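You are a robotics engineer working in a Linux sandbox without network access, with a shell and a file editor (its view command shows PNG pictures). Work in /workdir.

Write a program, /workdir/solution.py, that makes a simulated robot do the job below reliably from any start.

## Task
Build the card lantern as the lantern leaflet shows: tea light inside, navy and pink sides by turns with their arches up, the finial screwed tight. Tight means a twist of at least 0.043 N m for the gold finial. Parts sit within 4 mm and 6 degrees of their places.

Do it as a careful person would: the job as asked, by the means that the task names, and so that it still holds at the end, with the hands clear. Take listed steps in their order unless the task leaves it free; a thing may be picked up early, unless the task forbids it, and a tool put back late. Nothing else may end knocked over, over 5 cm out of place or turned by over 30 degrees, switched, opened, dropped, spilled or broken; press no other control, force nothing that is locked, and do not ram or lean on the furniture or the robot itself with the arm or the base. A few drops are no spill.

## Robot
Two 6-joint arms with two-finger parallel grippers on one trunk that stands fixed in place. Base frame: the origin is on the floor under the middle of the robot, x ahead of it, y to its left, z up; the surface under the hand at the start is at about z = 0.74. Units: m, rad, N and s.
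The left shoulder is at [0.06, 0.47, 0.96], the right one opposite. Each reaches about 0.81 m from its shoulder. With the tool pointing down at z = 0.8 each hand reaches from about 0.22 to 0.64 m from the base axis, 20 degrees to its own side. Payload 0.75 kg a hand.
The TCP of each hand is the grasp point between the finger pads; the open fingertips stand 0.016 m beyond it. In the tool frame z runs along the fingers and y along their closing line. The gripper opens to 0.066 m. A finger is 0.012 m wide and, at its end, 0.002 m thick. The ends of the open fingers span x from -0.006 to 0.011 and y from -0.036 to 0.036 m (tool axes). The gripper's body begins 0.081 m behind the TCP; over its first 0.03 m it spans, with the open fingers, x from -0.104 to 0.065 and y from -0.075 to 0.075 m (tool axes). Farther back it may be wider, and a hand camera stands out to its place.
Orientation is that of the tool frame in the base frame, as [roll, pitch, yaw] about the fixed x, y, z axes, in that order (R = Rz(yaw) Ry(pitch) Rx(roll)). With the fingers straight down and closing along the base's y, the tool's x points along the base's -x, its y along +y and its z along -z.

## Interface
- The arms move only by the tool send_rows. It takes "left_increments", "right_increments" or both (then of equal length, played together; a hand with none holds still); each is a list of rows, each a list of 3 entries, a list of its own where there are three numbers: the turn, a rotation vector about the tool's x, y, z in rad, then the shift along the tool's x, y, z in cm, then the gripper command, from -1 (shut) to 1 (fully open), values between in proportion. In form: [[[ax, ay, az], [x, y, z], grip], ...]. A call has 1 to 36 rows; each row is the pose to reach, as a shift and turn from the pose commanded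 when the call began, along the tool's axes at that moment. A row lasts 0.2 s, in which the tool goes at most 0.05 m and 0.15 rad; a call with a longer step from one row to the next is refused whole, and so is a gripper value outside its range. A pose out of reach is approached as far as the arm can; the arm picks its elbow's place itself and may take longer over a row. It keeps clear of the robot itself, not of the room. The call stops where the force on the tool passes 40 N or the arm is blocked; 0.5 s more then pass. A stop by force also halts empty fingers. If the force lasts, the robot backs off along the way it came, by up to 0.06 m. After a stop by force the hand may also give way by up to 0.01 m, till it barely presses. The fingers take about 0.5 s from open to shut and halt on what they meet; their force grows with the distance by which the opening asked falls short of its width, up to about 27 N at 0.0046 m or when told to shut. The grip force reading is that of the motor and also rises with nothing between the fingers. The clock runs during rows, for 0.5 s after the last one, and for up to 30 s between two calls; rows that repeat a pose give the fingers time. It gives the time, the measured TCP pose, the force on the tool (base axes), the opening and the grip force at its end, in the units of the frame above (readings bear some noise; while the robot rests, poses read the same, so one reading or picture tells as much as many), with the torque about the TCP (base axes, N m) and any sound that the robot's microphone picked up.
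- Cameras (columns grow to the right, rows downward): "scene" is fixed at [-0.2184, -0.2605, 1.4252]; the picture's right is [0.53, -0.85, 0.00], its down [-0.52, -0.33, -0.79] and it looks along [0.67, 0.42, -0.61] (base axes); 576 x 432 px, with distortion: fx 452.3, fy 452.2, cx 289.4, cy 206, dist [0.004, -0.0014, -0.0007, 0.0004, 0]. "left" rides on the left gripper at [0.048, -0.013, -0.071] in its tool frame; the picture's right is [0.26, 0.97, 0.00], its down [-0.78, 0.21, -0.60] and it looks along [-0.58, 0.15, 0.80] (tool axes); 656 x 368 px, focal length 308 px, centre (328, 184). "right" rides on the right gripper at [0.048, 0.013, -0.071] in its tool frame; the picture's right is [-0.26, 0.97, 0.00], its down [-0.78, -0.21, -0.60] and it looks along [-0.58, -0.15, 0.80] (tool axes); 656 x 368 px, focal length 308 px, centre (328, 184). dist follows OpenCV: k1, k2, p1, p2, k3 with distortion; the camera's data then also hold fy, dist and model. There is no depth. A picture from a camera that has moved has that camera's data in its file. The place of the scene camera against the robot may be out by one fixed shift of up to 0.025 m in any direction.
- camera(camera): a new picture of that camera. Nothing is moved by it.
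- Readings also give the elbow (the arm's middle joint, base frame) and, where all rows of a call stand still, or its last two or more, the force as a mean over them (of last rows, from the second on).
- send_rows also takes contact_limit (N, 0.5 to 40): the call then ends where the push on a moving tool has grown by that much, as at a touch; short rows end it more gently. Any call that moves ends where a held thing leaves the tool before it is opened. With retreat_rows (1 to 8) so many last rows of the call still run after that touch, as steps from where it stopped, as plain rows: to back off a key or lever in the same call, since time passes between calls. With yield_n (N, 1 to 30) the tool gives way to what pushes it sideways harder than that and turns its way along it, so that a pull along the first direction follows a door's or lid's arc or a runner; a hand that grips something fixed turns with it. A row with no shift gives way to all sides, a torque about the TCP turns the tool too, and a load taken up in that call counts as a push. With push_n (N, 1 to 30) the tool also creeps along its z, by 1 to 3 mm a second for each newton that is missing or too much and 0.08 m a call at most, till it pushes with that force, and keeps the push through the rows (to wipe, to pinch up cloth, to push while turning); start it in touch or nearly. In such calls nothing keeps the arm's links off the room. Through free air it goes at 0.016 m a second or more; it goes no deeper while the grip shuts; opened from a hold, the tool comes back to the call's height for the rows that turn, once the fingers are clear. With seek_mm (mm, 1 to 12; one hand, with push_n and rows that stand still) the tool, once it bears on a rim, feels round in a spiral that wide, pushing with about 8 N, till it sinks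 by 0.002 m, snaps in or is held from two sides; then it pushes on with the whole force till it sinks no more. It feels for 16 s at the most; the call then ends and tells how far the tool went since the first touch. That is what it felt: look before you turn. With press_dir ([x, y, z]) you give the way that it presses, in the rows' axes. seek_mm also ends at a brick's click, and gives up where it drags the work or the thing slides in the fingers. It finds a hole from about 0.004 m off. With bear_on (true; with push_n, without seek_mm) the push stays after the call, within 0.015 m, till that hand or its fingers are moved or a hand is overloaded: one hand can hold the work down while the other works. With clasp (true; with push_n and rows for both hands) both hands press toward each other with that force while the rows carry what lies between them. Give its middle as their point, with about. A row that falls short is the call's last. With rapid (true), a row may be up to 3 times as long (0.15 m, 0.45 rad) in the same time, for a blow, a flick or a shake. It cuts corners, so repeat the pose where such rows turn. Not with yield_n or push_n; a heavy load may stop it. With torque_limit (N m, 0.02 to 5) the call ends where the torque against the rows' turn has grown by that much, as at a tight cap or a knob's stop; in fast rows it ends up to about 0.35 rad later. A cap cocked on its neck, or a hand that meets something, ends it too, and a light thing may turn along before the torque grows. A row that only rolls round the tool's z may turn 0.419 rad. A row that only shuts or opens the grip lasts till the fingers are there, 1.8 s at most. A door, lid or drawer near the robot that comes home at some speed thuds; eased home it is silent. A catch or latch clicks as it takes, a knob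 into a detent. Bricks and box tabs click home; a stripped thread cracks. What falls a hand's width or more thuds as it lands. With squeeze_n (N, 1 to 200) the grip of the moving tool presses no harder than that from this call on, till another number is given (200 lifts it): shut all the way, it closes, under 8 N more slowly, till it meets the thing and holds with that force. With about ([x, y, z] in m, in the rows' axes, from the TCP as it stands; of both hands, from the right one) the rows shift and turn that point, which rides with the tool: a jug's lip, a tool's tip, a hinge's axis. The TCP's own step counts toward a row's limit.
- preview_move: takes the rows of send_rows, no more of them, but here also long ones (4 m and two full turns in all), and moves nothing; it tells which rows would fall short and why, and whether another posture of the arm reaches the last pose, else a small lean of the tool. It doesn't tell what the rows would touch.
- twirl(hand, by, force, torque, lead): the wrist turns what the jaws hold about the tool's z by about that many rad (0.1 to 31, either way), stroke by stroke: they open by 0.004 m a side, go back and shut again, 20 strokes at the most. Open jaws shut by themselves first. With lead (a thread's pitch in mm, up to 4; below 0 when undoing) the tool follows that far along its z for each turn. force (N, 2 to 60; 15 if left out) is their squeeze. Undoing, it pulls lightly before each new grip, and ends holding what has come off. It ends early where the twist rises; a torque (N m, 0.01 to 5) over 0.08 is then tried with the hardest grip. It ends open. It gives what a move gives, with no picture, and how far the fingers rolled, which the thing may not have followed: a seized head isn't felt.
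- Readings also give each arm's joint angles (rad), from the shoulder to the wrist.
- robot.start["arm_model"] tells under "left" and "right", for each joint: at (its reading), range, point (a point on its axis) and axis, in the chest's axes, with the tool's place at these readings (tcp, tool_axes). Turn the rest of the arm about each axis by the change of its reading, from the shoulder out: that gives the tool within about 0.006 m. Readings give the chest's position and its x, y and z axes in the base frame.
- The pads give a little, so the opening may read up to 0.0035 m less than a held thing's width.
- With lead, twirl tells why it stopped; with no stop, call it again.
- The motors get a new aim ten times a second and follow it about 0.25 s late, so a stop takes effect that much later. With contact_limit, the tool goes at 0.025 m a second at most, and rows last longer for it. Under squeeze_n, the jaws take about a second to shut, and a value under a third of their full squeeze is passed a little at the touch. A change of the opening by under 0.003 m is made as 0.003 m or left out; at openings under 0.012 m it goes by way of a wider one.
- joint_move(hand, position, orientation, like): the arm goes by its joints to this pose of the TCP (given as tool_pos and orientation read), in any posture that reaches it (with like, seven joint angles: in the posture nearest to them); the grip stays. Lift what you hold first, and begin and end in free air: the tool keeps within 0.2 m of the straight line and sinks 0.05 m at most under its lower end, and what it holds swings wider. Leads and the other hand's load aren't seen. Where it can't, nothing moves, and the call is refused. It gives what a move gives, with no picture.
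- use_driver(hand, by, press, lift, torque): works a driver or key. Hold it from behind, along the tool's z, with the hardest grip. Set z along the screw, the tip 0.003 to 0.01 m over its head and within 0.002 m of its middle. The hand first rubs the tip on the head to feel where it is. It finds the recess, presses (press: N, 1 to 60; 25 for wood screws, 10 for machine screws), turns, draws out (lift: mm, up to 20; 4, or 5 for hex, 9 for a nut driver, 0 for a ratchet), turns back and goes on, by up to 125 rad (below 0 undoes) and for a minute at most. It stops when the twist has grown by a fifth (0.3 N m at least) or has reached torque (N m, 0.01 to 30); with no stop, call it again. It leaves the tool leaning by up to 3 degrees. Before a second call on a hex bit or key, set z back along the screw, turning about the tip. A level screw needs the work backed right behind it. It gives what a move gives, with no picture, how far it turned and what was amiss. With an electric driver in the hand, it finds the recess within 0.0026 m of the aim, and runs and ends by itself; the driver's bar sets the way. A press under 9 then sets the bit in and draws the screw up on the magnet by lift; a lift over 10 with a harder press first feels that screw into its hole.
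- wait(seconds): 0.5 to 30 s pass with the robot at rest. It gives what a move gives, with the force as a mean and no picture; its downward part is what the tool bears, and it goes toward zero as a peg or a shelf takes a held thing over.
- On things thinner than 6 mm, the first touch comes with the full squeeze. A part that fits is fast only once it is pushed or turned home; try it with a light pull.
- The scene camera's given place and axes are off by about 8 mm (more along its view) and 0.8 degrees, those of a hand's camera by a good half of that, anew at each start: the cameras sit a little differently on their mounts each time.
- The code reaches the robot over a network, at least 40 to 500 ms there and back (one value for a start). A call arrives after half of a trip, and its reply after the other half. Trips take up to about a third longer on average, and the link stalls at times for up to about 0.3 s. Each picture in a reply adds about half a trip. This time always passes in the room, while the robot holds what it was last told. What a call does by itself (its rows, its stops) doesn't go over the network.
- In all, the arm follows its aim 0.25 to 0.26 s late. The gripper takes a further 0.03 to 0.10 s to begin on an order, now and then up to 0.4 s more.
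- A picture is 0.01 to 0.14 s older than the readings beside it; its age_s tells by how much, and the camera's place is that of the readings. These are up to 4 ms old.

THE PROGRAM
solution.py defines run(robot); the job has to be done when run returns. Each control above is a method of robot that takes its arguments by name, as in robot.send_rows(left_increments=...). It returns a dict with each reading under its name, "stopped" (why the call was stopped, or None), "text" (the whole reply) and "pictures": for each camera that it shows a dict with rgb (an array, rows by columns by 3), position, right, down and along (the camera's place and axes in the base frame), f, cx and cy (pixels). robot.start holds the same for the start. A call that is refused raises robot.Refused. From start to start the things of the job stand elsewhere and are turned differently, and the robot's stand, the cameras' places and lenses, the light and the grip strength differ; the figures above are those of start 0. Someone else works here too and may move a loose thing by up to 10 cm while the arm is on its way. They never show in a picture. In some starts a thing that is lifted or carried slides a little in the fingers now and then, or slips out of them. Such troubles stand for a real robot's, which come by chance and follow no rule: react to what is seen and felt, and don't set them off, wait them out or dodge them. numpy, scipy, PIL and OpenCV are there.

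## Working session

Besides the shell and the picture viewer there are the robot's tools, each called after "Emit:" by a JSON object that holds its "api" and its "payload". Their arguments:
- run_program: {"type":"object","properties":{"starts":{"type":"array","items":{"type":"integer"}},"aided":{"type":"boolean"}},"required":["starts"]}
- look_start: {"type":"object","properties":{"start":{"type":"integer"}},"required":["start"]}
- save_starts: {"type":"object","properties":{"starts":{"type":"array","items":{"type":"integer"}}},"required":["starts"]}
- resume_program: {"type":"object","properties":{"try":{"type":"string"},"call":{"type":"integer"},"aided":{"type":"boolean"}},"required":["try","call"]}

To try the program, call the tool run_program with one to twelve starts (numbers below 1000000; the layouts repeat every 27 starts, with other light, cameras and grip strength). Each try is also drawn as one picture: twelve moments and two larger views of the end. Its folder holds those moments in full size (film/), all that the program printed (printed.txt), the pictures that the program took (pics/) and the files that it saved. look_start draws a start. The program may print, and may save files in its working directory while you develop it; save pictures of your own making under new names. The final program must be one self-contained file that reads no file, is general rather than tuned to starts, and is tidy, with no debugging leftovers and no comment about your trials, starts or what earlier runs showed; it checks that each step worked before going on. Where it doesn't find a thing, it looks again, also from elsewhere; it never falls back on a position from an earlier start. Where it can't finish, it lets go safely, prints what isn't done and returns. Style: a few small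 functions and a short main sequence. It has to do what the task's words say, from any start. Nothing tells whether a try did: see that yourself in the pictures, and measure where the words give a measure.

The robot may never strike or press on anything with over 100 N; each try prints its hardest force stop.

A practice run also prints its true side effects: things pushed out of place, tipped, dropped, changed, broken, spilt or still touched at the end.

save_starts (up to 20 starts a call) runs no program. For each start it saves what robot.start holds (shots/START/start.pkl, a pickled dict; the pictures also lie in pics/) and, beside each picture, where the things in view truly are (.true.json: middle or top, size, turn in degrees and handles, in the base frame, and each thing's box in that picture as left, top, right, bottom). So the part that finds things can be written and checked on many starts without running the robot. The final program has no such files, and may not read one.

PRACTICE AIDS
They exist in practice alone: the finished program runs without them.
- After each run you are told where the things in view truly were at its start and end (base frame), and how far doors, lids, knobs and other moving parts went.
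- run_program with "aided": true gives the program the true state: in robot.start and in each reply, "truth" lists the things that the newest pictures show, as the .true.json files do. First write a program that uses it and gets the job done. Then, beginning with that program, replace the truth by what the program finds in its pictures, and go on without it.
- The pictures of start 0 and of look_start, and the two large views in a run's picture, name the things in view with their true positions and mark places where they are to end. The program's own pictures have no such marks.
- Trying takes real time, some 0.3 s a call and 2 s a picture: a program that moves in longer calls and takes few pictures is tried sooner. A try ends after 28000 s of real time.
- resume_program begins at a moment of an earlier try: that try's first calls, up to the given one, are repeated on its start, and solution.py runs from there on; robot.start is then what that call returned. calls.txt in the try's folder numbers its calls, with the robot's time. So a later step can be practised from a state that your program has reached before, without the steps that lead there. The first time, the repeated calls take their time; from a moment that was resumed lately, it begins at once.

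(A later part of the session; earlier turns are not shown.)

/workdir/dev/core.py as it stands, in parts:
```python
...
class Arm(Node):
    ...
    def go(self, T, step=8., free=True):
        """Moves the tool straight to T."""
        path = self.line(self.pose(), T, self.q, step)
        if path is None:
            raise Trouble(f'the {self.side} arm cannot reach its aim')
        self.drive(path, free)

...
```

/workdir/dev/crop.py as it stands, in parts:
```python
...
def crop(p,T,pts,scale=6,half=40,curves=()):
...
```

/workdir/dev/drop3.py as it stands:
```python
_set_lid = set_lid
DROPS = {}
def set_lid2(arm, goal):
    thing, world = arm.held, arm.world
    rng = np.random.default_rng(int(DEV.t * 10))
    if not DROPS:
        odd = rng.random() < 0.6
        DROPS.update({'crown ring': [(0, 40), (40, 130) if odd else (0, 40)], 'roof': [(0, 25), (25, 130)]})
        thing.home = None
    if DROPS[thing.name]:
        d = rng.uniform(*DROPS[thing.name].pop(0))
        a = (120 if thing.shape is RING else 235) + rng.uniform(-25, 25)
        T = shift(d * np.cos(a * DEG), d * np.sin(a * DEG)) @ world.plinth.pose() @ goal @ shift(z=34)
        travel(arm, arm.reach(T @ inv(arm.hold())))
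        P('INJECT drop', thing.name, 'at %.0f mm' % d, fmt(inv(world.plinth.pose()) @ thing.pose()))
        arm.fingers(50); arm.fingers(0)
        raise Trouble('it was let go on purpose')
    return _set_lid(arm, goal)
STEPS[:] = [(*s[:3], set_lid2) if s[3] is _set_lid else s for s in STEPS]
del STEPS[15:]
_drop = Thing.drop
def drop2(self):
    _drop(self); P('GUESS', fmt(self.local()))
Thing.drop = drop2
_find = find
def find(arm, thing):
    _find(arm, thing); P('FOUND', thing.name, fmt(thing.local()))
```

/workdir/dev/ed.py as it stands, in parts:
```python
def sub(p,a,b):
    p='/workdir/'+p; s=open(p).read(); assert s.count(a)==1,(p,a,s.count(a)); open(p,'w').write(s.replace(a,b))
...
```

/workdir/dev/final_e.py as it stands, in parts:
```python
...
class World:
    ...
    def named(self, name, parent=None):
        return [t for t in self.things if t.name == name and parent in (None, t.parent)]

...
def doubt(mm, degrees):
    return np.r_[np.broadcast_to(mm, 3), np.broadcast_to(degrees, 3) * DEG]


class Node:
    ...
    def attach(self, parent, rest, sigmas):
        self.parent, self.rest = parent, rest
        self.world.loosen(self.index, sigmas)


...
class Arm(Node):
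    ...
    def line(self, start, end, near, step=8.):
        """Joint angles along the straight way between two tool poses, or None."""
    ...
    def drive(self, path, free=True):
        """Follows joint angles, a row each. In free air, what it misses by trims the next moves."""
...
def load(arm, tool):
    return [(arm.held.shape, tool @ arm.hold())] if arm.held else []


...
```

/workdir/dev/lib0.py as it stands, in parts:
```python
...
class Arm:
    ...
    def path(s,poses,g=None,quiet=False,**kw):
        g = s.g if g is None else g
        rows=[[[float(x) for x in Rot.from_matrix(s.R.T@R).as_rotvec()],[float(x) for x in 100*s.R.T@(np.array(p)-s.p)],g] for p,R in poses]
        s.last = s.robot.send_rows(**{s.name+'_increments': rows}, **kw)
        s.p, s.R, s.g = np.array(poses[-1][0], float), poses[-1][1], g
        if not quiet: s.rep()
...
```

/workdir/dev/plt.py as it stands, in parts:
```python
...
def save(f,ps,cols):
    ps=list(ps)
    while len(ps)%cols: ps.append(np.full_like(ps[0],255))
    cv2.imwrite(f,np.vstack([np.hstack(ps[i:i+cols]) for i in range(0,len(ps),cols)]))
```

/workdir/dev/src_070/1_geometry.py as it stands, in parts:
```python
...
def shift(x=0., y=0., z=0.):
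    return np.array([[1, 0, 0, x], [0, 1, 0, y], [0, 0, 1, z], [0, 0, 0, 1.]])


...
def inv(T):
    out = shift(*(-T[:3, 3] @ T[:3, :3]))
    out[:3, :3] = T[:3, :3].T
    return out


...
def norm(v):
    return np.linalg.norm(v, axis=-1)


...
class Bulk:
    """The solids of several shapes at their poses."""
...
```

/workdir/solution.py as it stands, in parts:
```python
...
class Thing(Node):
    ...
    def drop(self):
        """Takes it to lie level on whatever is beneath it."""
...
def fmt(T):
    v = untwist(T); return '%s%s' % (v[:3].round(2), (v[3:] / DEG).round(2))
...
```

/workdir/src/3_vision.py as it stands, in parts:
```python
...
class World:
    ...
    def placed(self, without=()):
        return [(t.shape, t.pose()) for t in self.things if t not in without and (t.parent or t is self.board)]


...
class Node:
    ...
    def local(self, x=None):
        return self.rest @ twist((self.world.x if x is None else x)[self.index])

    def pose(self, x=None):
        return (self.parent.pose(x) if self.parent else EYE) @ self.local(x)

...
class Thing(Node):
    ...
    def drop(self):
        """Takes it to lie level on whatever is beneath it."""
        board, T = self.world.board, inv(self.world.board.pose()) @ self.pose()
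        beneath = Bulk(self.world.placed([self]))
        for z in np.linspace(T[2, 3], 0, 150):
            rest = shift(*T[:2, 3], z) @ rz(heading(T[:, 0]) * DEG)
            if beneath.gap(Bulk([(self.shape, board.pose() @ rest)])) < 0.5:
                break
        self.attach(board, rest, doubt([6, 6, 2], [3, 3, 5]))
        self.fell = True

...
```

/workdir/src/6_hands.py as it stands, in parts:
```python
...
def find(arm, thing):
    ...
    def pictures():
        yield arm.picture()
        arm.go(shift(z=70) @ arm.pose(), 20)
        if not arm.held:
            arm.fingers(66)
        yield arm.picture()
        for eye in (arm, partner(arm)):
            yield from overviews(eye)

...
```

```bash
cd /workdir; python - <<'EOF'
import sys; sys.path.insert(0,'dev')
from ed import sub
sub('src/3_vision.py','''        """Takes it to lie level on whatever is beneath it."""
        board, T = self.world.board, inv(self.world.board.pose()) @ self.pose()
        beneath = Bulk(self.world.placed([self]))
        for z in np.linspace(T[2, 3], 0, 150):
''','''        """Takes it to lie level beneath where it is: on the lantern if it is well over that, or else on the mat."""
        board, T = self.world.board, inv(self.world.board.pose()) @ self.pose()
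        beneath, over = Bulk(self.world.placed([self])), norm((T - self.world.plinth.local())[:2, 3]) < 50
        for z in np.linspace(T[2, 3], 0, 150) if over else [0]:
''')
sub('src/6_hands.py','''        arm.go(shift(z=70) @ arm.pose(), 20)
        if not arm.held:
''','''        with suppress(Trouble):
            arm.go(shift(z=70) @ arm.pose(), 20)
        if not arm.held:
''')
EOF
sed -n 1,30p src/1_geometry.py; sed -n '/INJECT drop roof/,$p' runs/072_start412/printed.txt | grep -v "  fit" | cut -c1-150 | head -12; sed -n '/^def find/,/^def approach/p' src/6_hands.py
```

```text
"""Builds the card lantern with two arms.

Both hand cameras match edge models of the parts, and one Kalman filter keeps
the poses of all things together with the errors of the arms and cameras.
Lengths are in mm, poses are 4 x 4 matrices.
"""
from itertools import product

import cv2
import numpy as np
from scipy.ndimage import gaussian_filter1d
from scipy.spatial.transform import Rotation

EYE = np.eye(4)
DEG = np.pi / 180
RNG = np.random.default_rng(0)


class Trouble(Exception):
    """A step did not work."""


# ---------------------------------------------------------------- geometry

def shift(x=0., y=0., z=0.):
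    return np.array([[1, 0, 0, x], [0, 1, 0, y], [0, 0, 1, z], [0, 0, 0, 1.]])


def rx(a):
    c, s = np.cos(a), np.sin(a)
[373 863s] INJECT drop roof at 9 mm [ -9.89  -5.01 152.37][ -0.29  -0.1  -60.12]
Once more, since it was let go on purpose.
[375 867s] GUESS [ -2.07   0.85 125.17][  0.     0.   -61.16]
[376 867s]  spot roof 0.00 [-225. -278.    0.]
[376 867s]  spot roof 0.00 [-225.  -278.    11.8]
[376 867s] FOUND roof [ -1.11   2.1  124.49][ -4.04   2.63 -61.29]
[376 867s] PLAN 0.9 roof left [-0. -4. 57.] az -39 tilt 28 -> left [-0. -4. 57.] az -30 tilt 30
[384 886s] grab roof 24.9
[385 888s] lifted [ 0.4   0.9  20.69]
[386 890s] CHECKPOINT held wall 1303 cpu 102 {'joint_move': 2, 'send_rows': 1112, 'camera': 69}
Once more, since the left arm cannot reach its aim.
[386 890s] CHECKPOINT held wall 1303 cpu 102 {'joint_move': 2, 'send_rows': 1112, 'camera': 69}
def find(arm, thing):
    """Searches for a thing that is not where it was, first from here and then from elsewhere."""
    def pictures():
        yield arm.picture()
        with suppress(Trouble):
            arm.go(shift(z=70) @ arm.pose(), 20)
        if not arm.held:
            arm.fingers(66)
        yield arm.picture()
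        for eye in (arm, partner(arm)):
            yield from overviews(eye)

    for picture in pictures():
        picture.measure(arm.world.board)
        if picture.spot(thing) or picture.measure(thing, 0.6):
            return
    raise Trouble(f'the {thing.name} is nowhere to be seen')


def approach(world, thing, goal, way):
```

```bash
cd /workdir; python - <<'EOF'
import sys; sys.path.insert(0,'dev')
from ed import sub
sub('src/6_hands.py','''        with suppress(Trouble):
            arm.go(shift(z=70) @ arm.pose(), 20)
''','''        upward = arm.line(arm.pose(), shift(z=70) @ arm.pose(), arm.q, 20)
        if upward:
            arm.drive(upward)
''')
EOF
python mk.py; python mk.py dev/drop3.py; python - <<'EOF'
import sys,pickle,time; sys.path.insert(0,'/workdir'); 
import solution as s
w,_=pickle.load(open('/workdir/runs/064_start5001/cp_held_830.00.pkl','rb'))
ring=w.named('crown ring')[0]
for d in (0,45,60,140):
    ring.attach(w.plinth, s.shift(-d*.5,d*.87,152), s.doubt(0,0)); ring.drop()
t=w.named('tea light')[0]
for d in (0,10,30,140):
    t.attach(w.plinth, s.shift(-d*.5,d*.87,60), s.doubt(0,0)); w.things=[x for x in w.things if x.shape not in (s.POST,s.CARD)]; t.drop()
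EOF
python mk.py final; python /tmp/lint.py; grep -c "trace\|fmt(" solution.py; awk 'length>120' solution.py | wc -l; diff dev/final_e.py solution.py; cp solution.py dev/final_f.py; cp -r src dev/src_073
```

```text
[0 0s] GUESS [  6.49   3.89 125.54][0.   0.   1.15]
[0 0s] GUESS [-16.79  42.59 125.54][0.   0.   1.15]
[0 0s] GUESS [-24.55  55.48   0.  ][0.   0.   1.15]
[0 0s] GUESS [-65.93 124.27   0.  ][0.   0.   1.15]
[0 0s] GUESS [ 6.5   3.89 18.55][0.   0.   1.15]
[0 0s] GUESS [ 1.32 12.49 18.55][0.   0.   1.15]
[0 0s] GUESS [-9.02 29.68 18.55][0.   0.   1.15]
[0 0s] GUESS [-65.92 124.27   0.  ][0.   0.   1.15]
unused def run
[]
0
0
446a447,457
>     def drop(self):
>         """Takes it to lie level beneath where it is: on the lantern if it is well over that, or else on the mat."""
>         board, T = self.world.board, inv(self.world.board.pose()) @ self.pose()
>         beneath, over = Bulk(self.world.placed([self])), norm((T - self.world.plinth.local())[:2, 3]) < 50
>         for z in np.linspace(T[2, 3], 0, 150) if over else [0]:
>             rest = shift(*T[:2, 3], z) @ rz(heading(T[:, 0]) * DEG)
>             if beneath.gap(Bulk([(self.shape, board.pose() @ rest)])) < 0.5:
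>                 break
>         self.attach(board, rest, doubt([6, 6, 2], [3, 3, 5]))
>         self.fell = True
> 
1132c1143
<     arm.held = thing
---
>     arm.held, thing.fell = thing, False
1179c1190,1192
<         arm.go(shift(z=70) @ arm.pose(), 20)
---
>         upward = arm.line(arm.pose(), shift(z=70) @ arm.pose(), arm.q, 20)
>         if upward:
>             arm.drive(upward)
1195c1208,1210
<     arm, confirmed = world.arms[1], False
---
>     if thing.fell or not thing.parent:
>         find(min(world.arms, key=lambda a: norm((a.pose() - thing.pose())[:3, 3])), thing)
>     confirmed = False
1197,1198d1211
<         if not thing.parent:
<             find(arm, thing)
1651c1664,1665
<         Either takes several times the twist that is asked for. The plinth's slip shows in the roof's heading.
---
>         Either takes several times the twist that is asked for. The plinth's slip shows in the roof's heading;
>         where the finial does not look seated, it takes a second slip to tell.
1653c1667
<         rest = self.watch()
---
>         rest, slips = self.watch(), 0
1661,1662c1675,1676
<             rest = self.regrip(angle)
<             if drag >= 6 and self.height() < 0.5:
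---
>             rest, slips = self.regrip(angle), slips + (drag >= 6)
>             if slips > 1 or drag >= 6 and self.height() < 0.5:
1665c1679
<         if self.height() > 0.5:
---
>         if self.height() > (2 if slips > 1 else 0.5):
1735c1749
<     """After a failure: a thing that has left the fingers is first looked for where it came from."""
---
>     """After a failure: a thing that has left the fingers is first looked for in its holder, or else beneath them."""
1739,1740c1753,1757
<             arm.held, thing.fell = None, True
<             thing.put_back()
---
>             arm.held = None
>             if thing.shape in (POST, CARD):
>                 thing.put_back()
>             else:
>                 thing.drop()
```

Emit:
{"api": "run_program", "payload": {"starts": [436,437,438,439,440,441,442,443,444,445,446,447]}}

```text
start 436: the program ran to its end; ended at 1192 s after 551 calls; force stops 0; side effects: none; picture: runs/073_start436/film.png
truly, at the start (base frame, m): grooved post middle [0.518, 0.122, 0.81], turned -60.0 degrees; grooved post middle [0.518, 0.174, 0.81], turned -60.0 degrees; grooved post middle [0.518, 0.226, 0.81], turned -60.0 degrees; grooved post middle [0.576, 0.122, 0.81], turned -60.0 degrees; grooved post middle [0.576, 0.174, 0.81], turned -60.0 degrees; grooved post middle [0.576, 0.226, 0.81], turned -60.0 degrees; navy star side middle [0.514, -0.17, 0.8], turned -90.0 degrees; pink flower side middle [0.514, -0.246, 0.8], turned -90.0 degrees; navy star side middle [0.514, -0.322, 0.8], turned -90.0 degrees; pink flower side middle [0.58, -0.17, 0.8], turned -90.0 degrees; navy star side middle [0.58, -0.246, 0.8], turned -90.0 degrees; pink flower side middle [0.58, -0.322, 0.8], turned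 -90.0 degrees; battery tea light middle [0.381, 0.016, 0.768], turned 146.0 degrees; crown ring middle [0.385, 0.165, 0.762], turned -90.0 degrees; lantern roof middle [0.393, -0.253, 0.78], turned -95.0 degrees; gold finial middle [0.365, -0.082, 0.761], turned -90.0 degrees
truly, at the end (base frame, m): grooved post middle [0.458, -0.053, 0.814], turned -162.0 degrees; grooved post middle [0.555, -0.017, 0.814], turned -102.0 degrees; grooved post middle [0.496, -0.086, 0.814], turned -102.0 degrees; grooved post middle [0.465, -0.002, 0.814], turned 18.0 degrees; grooved post middle [0.515, 0.016, 0.814], turned -42.0 degrees; navy star side middle [0.462, -0.027, 0.818], turned -102.0 degrees; pink flower side middle [0.491, 0.007, 0.818], turned -161.0 degrees; pink flower side middle [0.476, -0.07, 0.818], turned 138.0 degrees; navy star side middle [0.536, -0.002, 0.818], turned -42.0 degrees; crown ring middle [0.506, -0.036, 0.871], turned -101.0 degrees; lantern roof middle [0.506, -0.036, 0.899], turned -164.0 degrees; gold finial middle [0.506, -0.036, 0.932], turned -101.0 degrees; lantern project board middle [0.457, -0.04, 0.754], turned -90.0 degrees; lantern plinth middle [0.506, -0.036, 0.759], turned -101.0 degrees
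The lantern is built.

start 437: the program ran to its end; ended at 1285 s after 558 calls; force stops 0; side effects: none; picture: runs/073_start437/film.png
truly, at the start (base frame, m): grooved post middle [0.518, 0.171, 0.81], turned -60.0 degrees; grooved post middle [0.518, 0.223, 0.81], turned -60.0 degrees; grooved post middle [0.518, 0.275, 0.81], turned -60.0 degrees; grooved post middle [0.576, 0.171, 0.81], turned -60.0 degrees; grooved post middle [0.576, 0.223, 0.81], turned -60.0 degrees; grooved post middle [0.576, 0.275, 0.81], turned -60.0 degrees; navy star side middle [0.514, -0.12, 0.8], turned -90.0 degrees; pink flower side middle [0.514, -0.196, 0.8], turned -90.0 degrees; navy star side middle [0.514, -0.272, 0.8], turned -90.0 degrees; pink flower side middle [0.58, -0.12, 0.8], turned -90.0 degrees; navy star side middle [0.58, -0.196, 0.8], turned -90.0 degrees; pink flower side middle [0.58, -0.272, 0.8], turned -90.0 degrees; battery tea light middle [0.378, 0.062, 0.768], turned -155.0 degrees; crown ring middle [0.385, 0.215, 0.762], turned -90.0 degrees; lantern roof middle [0.325, -0.145, 0.78], turned 108.0 degrees; gold finial middle [0.365, -0.032, 0.761], turned -90.0 degrees
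truly, at the end (base frame, m): grooved post middle [0.547, -0.02, 0.814], turned -159.0 degrees; grooved post middle [0.497, -0.039, 0.814], turned -99.0 degrees; grooved post middle [0.455, -0.007, 0.814], turned -38.0 degrees; navy star side middle [0.521, -0.03, 0.818], turned -159.0 degrees; pink flower side middle [0.476, -0.024, 0.818], turned -38.0 degrees; crown ring middle [0.504, 0.011, 0.871], turned 141.0 degrees; lantern roof middle [0.504, 0.011, 0.899], turned 139.0 degrees; gold finial middle [0.504, 0.011, 0.932], turned -73.0 degrees
The lantern is built.

start 438: the program ran to its end; ended at 1200 s after 573 calls; force stops 0; side effects: none; picture: runs/073_start438/film.png
truly, at the start (base frame, m): grooved post middle [0.518, 0.121, 0.81], turned -60.0 degrees; grooved post middle [0.518, 0.173, 0.81], turned -60.0 degrees; grooved post middle [0.518, 0.225, 0.81], turned -60.0 degrees; grooved post middle [0.576, 0.121, 0.81], turned -60.0 degrees; grooved post middle [0.576, 0.173, 0.81], turned -60.0 degrees; grooved post middle [0.576, 0.225, 0.81], turned -60.0 degrees; navy star side middle [0.514, -0.17, 0.8], turned -90.0 degrees; pink flower side middle [0.514, -0.246, 0.8], turned -90.0 degrees; navy star side middle [0.514, -0.322, 0.8], turned -90.0 degrees; pink flower side middle [0.58, -0.17, 0.8], turned -90.0 degrees; navy star side middle [0.58, -0.246, 0.8], turned -90.0 degrees; pink flower side middle [0.58, -0.322, 0.8], turned -90.0 degrees; battery tea light middle [0.365, 0.002, 0.768], turned -90.0 degrees; crown ring middle [0.385, 0.165, 0.762], turned -90.0 degrees; lantern roof middle [0.367, -0.264, 0.78], turned -22.0 degrees; gold finial middle [0.407, -0.06, 0.761], turned 28.0 degrees
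truly, at the end (base frame, m): grooved post middle [0.551, -0.019, 0.815], turned -99.0 degrees; grooved post middle [0.495, -0.089, 0.814], turned -99.0 degrees; grooved post middle [0.46, -0.007, 0.815], turned 21.0 degrees; grooved post middle [0.509, 0.013, 0.815], turned -40.0 degrees; grooved post middle [0.453, -0.057, 0.815], turned -39.0 degrees; navy star side middle [0.458, -0.032, 0.818], turned -99.0 degrees; pink flower side middle [0.486, 0.003, 0.818], turned -158.0 degrees; pink flower side middle [0.474, -0.074, 0.818], turned 142.0 degrees; navy star side middle [0.53, -0.004, 0.818], turned -39.0 degrees; crown ring middle [0.502, -0.039, 0.871], turned -39.0 degrees; lantern roof middle [0.502, -0.039, 0.899], turned 19.0 degrees; gold finial middle [0.502, -0.039, 0.932], turned 120.0 degrees; lantern plinth middle [0.503, -0.039, 0.759], turned -99.0 degrees
The lantern is built.

start 439: the program ran to its end; ended at 1275 s after 577 calls; force stops 0; side effects: none; picture: runs/073_start439/film.png
truly, at the start (base frame, m): grooved post middle [0.518, 0.171, 0.81], turned -60.0 degrees; grooved post middle [0.518, 0.223, 0.81], turned -60.0 degrees; grooved post middle [0.518, 0.275, 0.81], turned -60.0 degrees; grooved post middle [0.576, 0.171, 0.81], turned -60.0 degrees; grooved post middle [0.576, 0.223, 0.81], turned -60.0 degrees; grooved post middle [0.576, 0.275, 0.81], turned -60.0 degrees; navy star side middle [0.514, -0.12, 0.8], turned -90.0 degrees; pink flower side middle [0.514, -0.196, 0.8], turned -90.0 degrees; navy star side middle [0.514, -0.272, 0.8], turned -90.0 degrees; pink flower side middle [0.58, -0.12, 0.8], turned -90.0 degrees; navy star side middle [0.58, -0.196, 0.8], turned -90.0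 degrees; pink flower side middle [0.58, -0.272, 0.8], turned -90.0 degrees; battery tea light middle [0.389, 0.026, 0.768], turned 17.0 degrees; crown ring middle [0.385, 0.215, 0.762], turned -90.0 degrees; lantern roof middle [0.43, -0.202, 0.78], turned 93.0 degrees; gold finial middle [0.397, -0.039, 0.761], turned -115.0 degrees
truly, at the end (base frame, m): grooved post middle [0.557, 0.036, 0.814], turned -99.0 degrees; grooved post middle [0.517, 0.068, 0.814], turned -158.0 degrees; grooved post middle [0.467, 0.049, 0.814], turned -99.0 degrees; grooved post middle [0.459, -0.003, 0.814], turned -39.0 degrees; navy star side middle [0.464, 0.022, 0.818], turned -99.0 degrees; pink flower side middle [0.492, 0.057, 0.818], turned -159.0 degrees; pink flower side middle [0.48, -0.02, 0.818], turned -39.0 degrees; navy star side middle [0.536, 0.051, 0.818], turned -39.0 degrees; crown ring middle [0.508, 0.016, 0.871], turned 141.0 degrees; lantern roof middle [0.508, 0.016, 0.899], turned 19.0 degrees; gold finial middle [0.508, 0.016, 0.932], turned -135.0 degrees
The lantern is built.

start 440: the program ran to its end; ended at 1467 s after 593 calls; force stops 0; side effects: none; picture: runs/073_start440/film.png
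truly, at the start (base frame, m): grooved post middle [0.518, 0.121, 0.81], turned -60.0 degrees; grooved post middle [0.518, 0.173, 0.81], turned -60.0 degrees; grooved post middle [0.518, 0.225, 0.81], turned -60.0 degrees; grooved post middle [0.576, 0.121, 0.81], turned -60.0 degrees; grooved post middle [0.576, 0.173, 0.81], turned -60.0 degrees; grooved post middle [0.576, 0.225, 0.81], turned -60.0 degrees; navy star side middle [0.514, -0.17, 0.8], turned -90.0 degrees; pink flower side middle [0.514, -0.246, 0.8], turned -90.0 degrees; navy star side middle [0.514, -0.322, 0.8], turned -90.0 degrees; pink flower side middle [0.58, -0.17, 0.8], turned -90.0 degrees; navy star side middle [0.58, -0.246, 0.8], turned -90.0 degrees; pink flower side middle [0.58, -0.322, 0.8], turned -90.0 degrees; battery tea light middle [0.365, 0.002, 0.768], turned -90.0 degrees; crown ring middle [0.385, 0.165, 0.762], turned -90.0 degrees; lantern roof middle [0.405, -0.264, 0.78], turned 38.0 degrees; gold finial middle [0.384, -0.063, 0.761], turned 77.0 degrees
truly, at the end (base frame, m): grooved post middle [0.549, -0.018, 0.814], turned -95.0 degrees; grooved post middle [0.459, -0.01, 0.814], turned -95.0 degrees; grooved post middle [0.504, 0.012, 0.814], turned -35.0 degrees; grooved post middle [0.453, -0.062, 0.814], turned -34.0 degrees; navy star side middle [0.456, -0.037, 0.818], turned -96.0 degrees; pink flower side middle [0.482, 0.0, 0.818], turned -155.0 degrees; pink flower side middle [0.476, -0.078, 0.818], turned 145.0 degrees; navy star side middle [0.527, -0.004, 0.818], turned -35.0 degrees; crown ring middle [0.502, -0.041, 0.871], turned -35.0 degrees; lantern roof middle [0.502, -0.041, 0.899], turned -37.0 degrees; gold finial middle [0.502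, -0.041, 0.932], turned -168.0 degrees; lantern plinth middle [0.501, -0.041, 0.759], turned -95.0 degrees; lantern project board middle [0.457, -0.04, 0.754], turned -90.0 degrees
The lantern is built.

start 441: the program ran to its end; ended at 1211 s after 565 calls; force stops 0; side effects: none; picture: runs/073_start441/film.png
truly, at the start (base frame, m): grooved post middle [0.518, 0.221, 0.81], turned -60.0 degrees; grooved post middle [0.518, 0.273, 0.81], turned -60.0 degrees; grooved post middle [0.518, 0.325, 0.81], turned -60.0 degrees; grooved post middle [0.576, 0.221, 0.81], turned -60.0 degrees; grooved post middle [0.576, 0.273, 0.81], turned -60.0 degrees; grooved post middle [0.576, 0.325, 0.81], turned -60.0 degrees; navy star side middle [0.514, -0.07, 0.8], turned -90.0 degrees; pink flower side middle [0.514, -0.146, 0.8], turned -90.0 degrees; navy star side middle [0.514, -0.222, 0.8], turned -90.0 degrees; pink flower side middle [0.58, -0.07, 0.8], turned -90.0 degrees; navy star side middle [0.58, -0.146, 0.8], turned -90.0 degrees; pink flower side middle [0.58, -0.222, 0.8], turned -90.0 degrees; battery tea light middle [0.395, 0.1, 0.768], turned -53.0 degrees; crown ring middle [0.385, 0.265, 0.762], turned -90.0 degrees; lantern roof middle [0.385, -0.145, 0.78], turned -90.0 degrees; gold finial middle [0.389, 0.042, 0.761], turned 35.0 degrees
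truly, at the end (base frame, m): grooved post middle [0.549, 0.038, 0.814], turned -157.0 degrees; grooved post middle [0.5, 0.018, 0.814], turned -97.0 degrees; grooved post middle [0.464, 0.1, 0.814], turned -97.0 degrees; grooved post middle [0.457, 0.048, 0.814], turned -37.0 degrees; navy star side middle [0.461, 0.073, 0.818], turned -97.0 degrees; pink flower side middle [0.479, 0.032, 0.818], turned -37.0 degrees; crown ring middle [0.506, 0.068, 0.871], turned 143.0 degrees; lantern roof middle [0.506, 0.068, 0.899], turned -99.0 degrees; gold finial middle [0.506, 0.068, 0.932], turned -38.0 degrees; lantern project board middle [0.457, 0.06, 0.754], turned -90.0 degrees; lantern plinth middle [0.506, 0.068, 0.759], turned -96.0 degrees
The lantern is built.

start 442: the program ran to its end; ended at 1180 s after 554 calls; force stops 0; side effects: none; picture: runs/073_start442/film.png
truly, at the start (base frame, m): grooved post middle [0.518, 0.172, 0.81], turned -60.0 degrees; grooved post middle [0.518, 0.224, 0.81], turned -60.0 degrees; grooved post middle [0.518, 0.276, 0.81], turned -60.0 degrees; grooved post middle [0.576, 0.172, 0.81], turned -60.0 degrees; grooved post middle [0.576, 0.224, 0.81], turned -60.0 degrees; grooved post middle [0.576, 0.276, 0.81], turned -60.0 degrees; navy star side middle [0.514, -0.12, 0.8], turned -90.0 degrees; pink flower side middle [0.514, -0.196, 0.8], turned -90.0 degrees; navy star side middle [0.514, -0.272, 0.8], turned -90.0 degrees; pink flower side middle [0.58, -0.12, 0.8], turned -90.0 degrees; navy star side middle [0.58, -0.196, 0.8], turned -90.0 degrees; pink flower side middle [0.58, -0.272, 0.8], turned -90.0 degrees; battery tea light middle [0.365, 0.052, 0.768], turned -90.0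 degrees; crown ring middle [0.385, 0.215, 0.762], turned -90.0 degrees; lantern roof middle [0.37, -0.218, 0.78], turned 6.0 degrees; gold finial middle [0.413, -0.032, 0.761], turned 5.0 degrees
truly, at the end (base frame, m): grooved post middle [0.46, -0.007, 0.814], turned -159.0 degrees; grooved post middle [0.5, -0.038, 0.814], turned -98.0 degrees; grooved post middle [0.515, 0.064, 0.814], turned -158.0 degrees; grooved post middle [0.465, 0.045, 0.814], turned -98.0 degrees; navy star side middle [0.462, 0.018, 0.818], turned -98.0 degrees; pink flower side middle [0.489, 0.054, 0.818], turned -158.0 degrees; pink flower side middle [0.479, -0.023, 0.818], turned -38.0 degrees; crown ring middle [0.506, 0.012, 0.871], turned 142.0 degrees; lantern roof middle [0.506, 0.012, 0.899], turned 20.0 degrees; gold finial middle [0.506, 0.012, 0.932], turned 24.0 degrees
The lantern is built.

start 443: the program ran to its end; ended at 1220 s after 574 calls; force stops 0; side effects: none; picture: runs/073_start443/film.png
truly, at the start (base frame, m): grooved post middle [0.518, 0.171, 0.81], turned -60.0 degrees; grooved post middle [0.518, 0.223, 0.81], turned -60.0 degrees; grooved post middle [0.518, 0.275, 0.81], turned -60.0 degrees; grooved post middle [0.576, 0.171, 0.81], turned -60.0 degrees; grooved post middle [0.576, 0.223, 0.81], turned -60.0 degrees; grooved post middle [0.576, 0.275, 0.81], turned -60.0 degrees; navy star side middle [0.514, -0.12, 0.8], turned -90.0 degrees; pink flower side middle [0.514, -0.196, 0.8], turned -90.0 degrees; navy star side middle [0.514, -0.272, 0.8], turned -90.0 degrees; pink flower side middle [0.58, -0.12, 0.8], turned -90.0 degrees; navy star side middle [0.58, -0.196, 0.8], turned -90.0 degrees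; pink flower side middle [0.58, -0.272, 0.8], turned -90.0 degrees; battery tea light middle [0.388, 0.056, 0.768], turned 38.0 degrees; crown ring middle [0.385, 0.215, 0.762], turned -90.0 degrees; lantern roof middle [0.393, -0.234, 0.78], turned 93.0 degrees; gold finial middle [0.365, -0.032, 0.761], turned -90.0 degrees
truly, at the end (base frame, m): grooved post middle [0.462, -0.004, 0.814], turned -158.0 degrees; grooved post middle [0.516, 0.069, 0.814], turned -158.0 degrees; grooved post middle [0.467, 0.049, 0.814], turned -97.0 degrees; grooved post middle [0.557, 0.038, 0.814], turned -98.0 degrees; navy star side middle [0.464, 0.022, 0.818], turned -97.0 degrees; pink flower side middle [0.491, 0.058, 0.818], turned -157.0 degrees; pink flower side middle [0.482, -0.02, 0.818], turned -37.0 degrees; navy star side middle [0.536, 0.052, 0.818], turned -37.0 degrees; crown ring middle [0.509, 0.016, 0.871], turned 143.0 degrees; lantern roof middle [0.509, 0.016, 0.899], turned 20.0 degrees; gold finial middle [0.509, 0.016, 0.932], turned -111.0 degrees; lantern project board middle [0.457, 0.01, 0.754], turned -90.0 degrees
The lantern is built.

start 444: the program ran to its end; ended at 1211 s after 535 calls; force stops 0; side effects: none; picture: runs/073_start444/film.png
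truly, at the start (base frame, m): grooved post middle [0.518, 0.171, 0.81], turned -60.0 degrees; grooved post middle [0.518, 0.223, 0.81], turned -60.0 degrees; grooved post middle [0.518, 0.275, 0.81], turned -60.0 degrees; grooved post middle [0.576, 0.171, 0.81], turned -60.0 degrees; grooved post middle [0.576, 0.223, 0.81], turned -60.0 degrees; grooved post middle [0.576, 0.275, 0.81], turned -60.0 degrees; navy star side middle [0.514, -0.12, 0.8], turned -90.0 degrees; pink flower side middle [0.514, -0.196, 0.8], turned -90.0 degrees; navy star side middle [0.514, -0.272, 0.8], turned -90.0 degrees; pink flower side middle [0.58, -0.12, 0.8], turned -90.0 degrees; navy star side middle [0.58, -0.196, 0.8], turned -90.0 degrees; pink flower side middle [0.58, -0.272, 0.8], turned -90.0 degrees; battery tea light middle [0.365, 0.052, 0.768], turned -90.0 degrees; crown ring middle [0.385, 0.215, 0.762], turned -90.0 degrees; lantern roof middle [0.369, -0.24, 0.78], turned -177.0 degrees; gold finial middle [0.406, -0.006, 0.761], turned -172.0 degrees
truly, at the end (base frame, m): grooved post middle [0.499, -0.037, 0.814], turned -96.0 degrees; grooved post middle [0.459, -0.007, 0.814], turned -157.0 degrees; grooved post middle [0.512, 0.065, 0.814], turned -157.0 degrees; grooved post middle [0.463, 0.045, 0.814], turned -97.0 degrees; navy star side middle [0.46, 0.018, 0.818], turned -97.0 degrees; pink flower side middle [0.487, 0.054, 0.818], turned -157.0 degrees; pink flower side middle [0.478, -0.023, 0.818], turned -37.0 degrees; crown ring middle [0.505, 0.013, 0.871], turned 143.0 degrees; lantern roof middle [0.505, 0.013, 0.899], turned -159.0 degrees; gold finial middle [0.505, 0.013, 0.932], turned -159.0 degrees
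The lantern is built.

start 445: the program ran to its end; ended at 1314 s after 553 calls; force stops 0; side effects: none; picture: runs/073_start445/film.png
truly, at the start (base frame, m): grooved post middle [0.518, 0.072, 0.81], turned -60.0 degrees; grooved post middle [0.518, 0.124, 0.81], turned -60.0 degrees; grooved post middle [0.518, 0.176, 0.81], turned -60.0 degrees; grooved post middle [0.576, 0.072, 0.81], turned -60.0 degrees; grooved post middle [0.576, 0.124, 0.81], turned -60.0 degrees; grooved post middle [0.576, 0.176, 0.81], turned -60.0 degrees; navy star side middle [0.514, -0.22, 0.8], turned -90.0 degrees; pink flower side middle [0.514, -0.296, 0.8], turned -90.0 degrees; navy star side middle [0.514, -0.372, 0.8], turned -90.0 degrees; pink flower side middle [0.58, -0.22, 0.8], turned -90.0 degrees; navy star side middle [0.58, -0.296, 0.8], turned -90.0 degrees; pink flower side middle [0.58, -0.372, 0.8], turned -90.0 degrees; battery tea light middle [0.365, -0.048, 0.768], turned -90.0 degrees; crown ring middle [0.385, 0.115, 0.762], turned -90.0 degrees; lantern roof middle [0.332, -0.297, 0.78], turned 145.0 degrees; gold finial middle [0.371, -0.154, 0.761], turned 8.0 degrees
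truly, at the end (base frame, m): grooved post middle [0.499, -0.138, 0.814], turned -96.0 degrees; grooved post middle [0.553, -0.066, 0.814], turned -96.0 degrees; grooved post middle [0.463, -0.056, 0.814], turned -96.0 degrees; grooved post middle [0.51, -0.035, 0.815], turned -36.0 degrees; grooved post middle [0.456, -0.108, 0.814], turned -36.0 degrees; navy star side middle [0.46, -0.084, 0.818], turned -96.0 degrees; pink flower side middle [0.487, -0.047, 0.818], turned -156.0 degrees; navy star side middle [0.532, -0.052, 0.818], turned -36.0 degrees; pink flower side middle [0.478, -0.124, 0.818], turned 144.0 degrees; crown ring middle [0.505, -0.088, 0.871], turned -97.0 degrees; lantern roof middle [0.505, -0.088, 0.899], turned 81.0 degrees; gold finial middle [0.505, -0.088, 0.932], turned 18.0 degrees; lantern plinth middle [0.505, -0.088, 0.759], turned -96.0 degrees; lantern project board middle [0.457, -0.09, 0.754], turned -90.0 degrees
The lantern is built.

start 446: the program ran to its end; ended at 1223 s after 622 calls; force stops 0; side effects: none; picture: runs/073_start446/film.png
truly, at the start (base frame, m): grooved post middle [0.518, 0.171, 0.81], turned -60.0 degrees; grooved post middle [0.518, 0.223, 0.81], turned -60.0 degrees; grooved post middle [0.518, 0.275, 0.81], turned -60.0 degrees; grooved post middle [0.576, 0.171, 0.81], turned -60.0 degrees; grooved post middle [0.576, 0.223, 0.81], turned -60.0 degrees; grooved post middle [0.576, 0.275, 0.81], turned -60.0 degrees; navy star side middle [0.514, -0.12, 0.8], turned -90.0 degrees; pink flower side middle [0.514, -0.196, 0.8], turned -90.0 degrees; navy star side middle [0.514, -0.272, 0.8], turned -90.0 degrees; pink flower side middle [0.58, -0.12, 0.8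], turned -90.0 degrees; navy star side middle [0.58, -0.196, 0.8], turned -90.0 degrees; pink flower side middle [0.58, -0.272, 0.8], turned -90.0 degrees; battery tea light middle [0.365, 0.052, 0.768], turned -90.0 degrees; crown ring middle [0.385, 0.215, 0.762], turned -90.0 degrees; lantern roof middle [0.4, -0.226, 0.78], turned -124.0 degrees; gold finial middle [0.414, -0.051, 0.761], turned 157.0 degrees
truly, at the end (base frame, m): grooved post middle [0.558, 0.034, 0.814], turned -98.0 degrees; grooved post middle [0.518, 0.066, 0.814], turned -159.0 degrees; grooved post middle [0.468, 0.047, 0.815], turned -98.0 degrees; grooved post middle [0.46, -0.005, 0.814], turned -39.0 degrees; navy star side middle [0.464, 0.02, 0.818], turned -98.0 degrees; pink flower side middle [0.492, 0.055, 0.818], turned -158.0 degrees; pink flower side middle [0.481, -0.022, 0.818], turned -39.0 degrees; navy star side middle [0.537, 0.049, 0.818], turned -39.0 degrees; crown ring middle [0.509, 0.014, 0.871], turned -39.0 degrees; lantern roof middle [0.509, 0.014, 0.899], turned -101.0 degrees; gold finial middle [0.509, 0.014, 0.932], turned 143.0 degrees; lantern project board middle [0.457, 0.01, 0.754], turned -90.0 degrees
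The lantern is built.

start 447: the program ran to its end; ended at 1213 s after 596 calls; force stops 0; side effects: none; picture: runs/073_start447/film.png
truly, at the start (base frame, m): grooved post middle [0.518, 0.171, 0.81], turned -60.0 degrees; grooved post middle [0.518, 0.223, 0.81], turned -60.0 degrees; grooved post middle [0.518, 0.275, 0.81], turned -60.0 degrees; grooved post middle [0.576, 0.171, 0.81], turned -60.0 degrees; grooved post middle [0.576, 0.223, 0.81], turned -60.0 degrees; grooved post middle [0.576, 0.275, 0.81], turned -60.0 degrees; navy star side middle [0.514, -0.12, 0.8], turned -90.0 degrees; pink flower side middle [0.514, -0.196, 0.8], turned -90.0 degrees; navy star side middle [0.514, -0.272, 0.8], turned -90.0 degrees; pink flower side middle [0.58, -0.12, 0.8], turned -90.0 degrees; navy star side middle [0.58, -0.196, 0.8], turned -90.0 degrees; pink flower side middle [0.58, -0.272, 0.8], turned -90.0 degrees; battery tea light middle [0.401, 0.045, 0.768], turned 79.0 degrees; crown ring middle [0.385, 0.215, 0.762], turned -90.0 degrees; lantern roof middle [0.322, -0.215, 0.78], turned -41.0 degrees; gold finial middle [0.405, -0.059, 0.761], turned -54.0 degrees
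truly, at the end (base frame, m): grooved post middle [0.546, -0.015, 0.814], turned -160.0 degrees; grooved post middle [0.552, 0.038, 0.814], turned -99.0 degrees; grooved post middle [0.496, -0.033, 0.814], turned -100.0 degrees; grooved post middle [0.513, 0.069, 0.814], turned -159.0 degrees; grooved post middle [0.463, 0.051, 0.814], turned -99.0 degrees; grooved post middle [0.454, -0.001, 0.814], turned -40.0 degrees; navy star side middle [0.459, 0.024, 0.818], turned -99.0 degrees; pink flower side middle [0.488, 0.059, 0.818], turned -159.0 degrees; navy star side middle [0.52, -0.025, 0.818], turned -159.0 degrees; pink flower side middle [0.475, -0.018, 0.818], turned -39.0 degrees; navy star side middle [0.532, 0.052, 0.818], turned -39.0 degrees; crown ring middle [0.504, 0.017, 0.871], turned -99.0 degrees; lantern roof middle [0.504, 0.017, 0.899], turned -102.0 degrees; gold finial middle [0.504, 0.017, 0.932], turned -79.0 degrees
The lantern is built.
```

```bash
cd /workdir; cmp solution.py dev/final_f.py && cmp solution.py runs/073_start447/solution.py && echo same; grep -n -i "open(\|pickle\|trace\|truth\|#" solution.py | head -20; python - <<'EOF'
from PIL import Image
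W=Image.new('RGB',(400*4,300*3))
for k,s in enumerate(range(436,448)):
    W.paste(Image.open(f'runs/073_start{s}/film.png').crop((53,600,586,1000)).resize((400,300)),(400*(k%4),300*(k//4)))
W.save('dev/end073.png')
EOF
```

```text
same
23:# ---------------------------------------------------------------- geometry
191:# ------------------------------------------------- the kit and the robot's body
346:# ------------------------------------------------------------------ estimation
737:# ------------------------------------------------------------------------ arms
893:# -------------------------------------------------------------------- planning
1037:# -------------------------------------------------------------------- handling
1318:# ------------------------------------------------------------------- the steps
1693:# --------------------------------------------------------------------- the job
```

View /workdir/dev/end073.png

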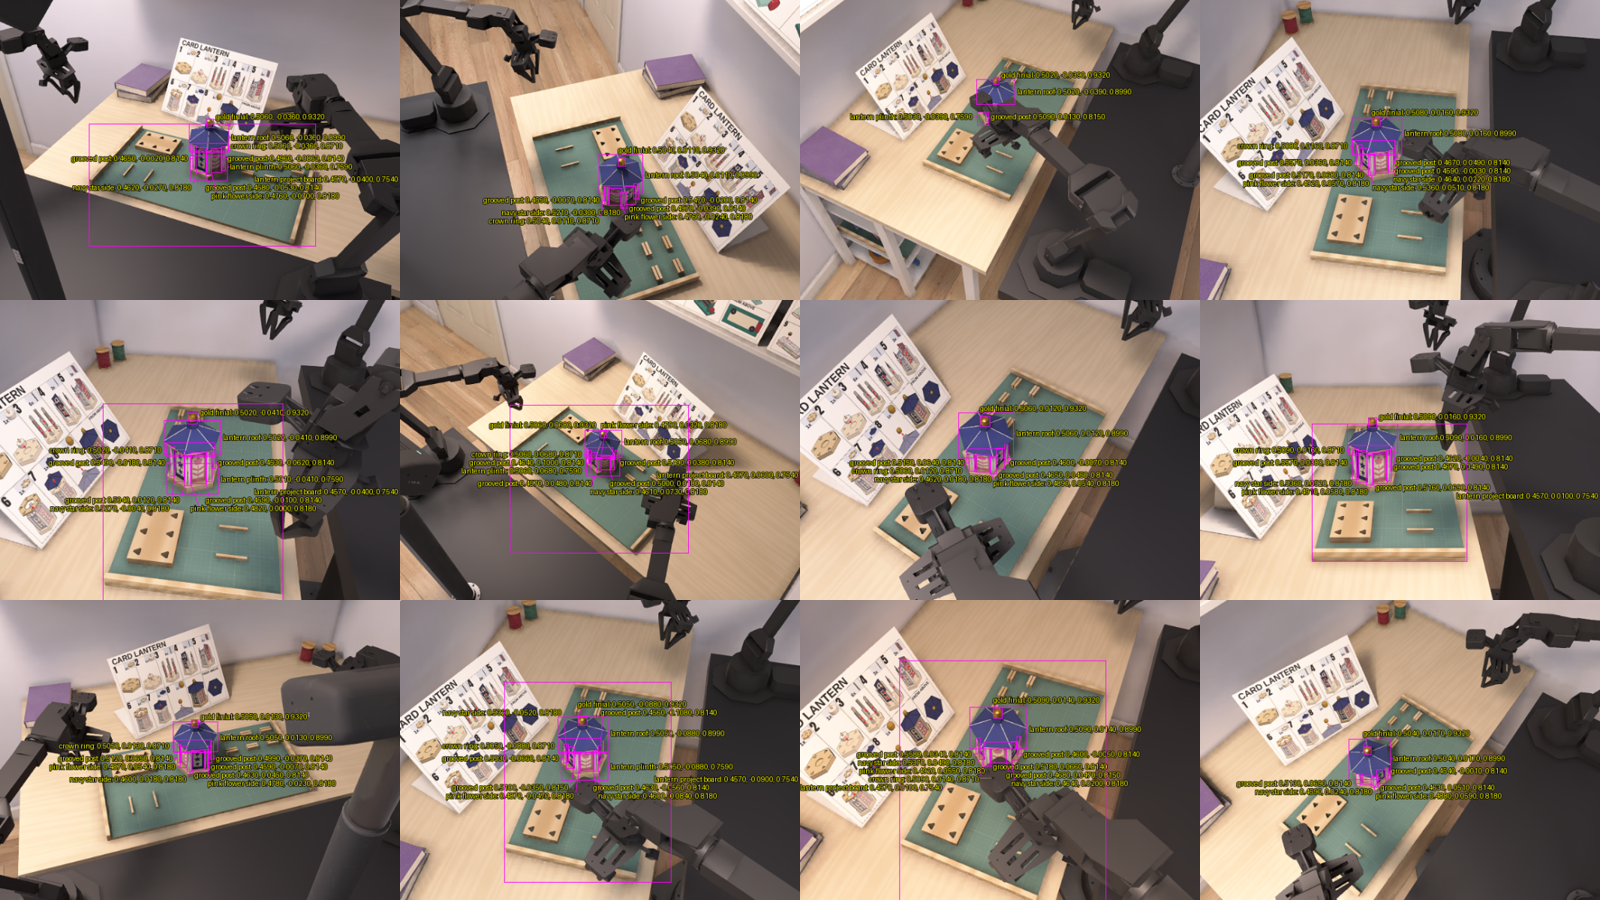

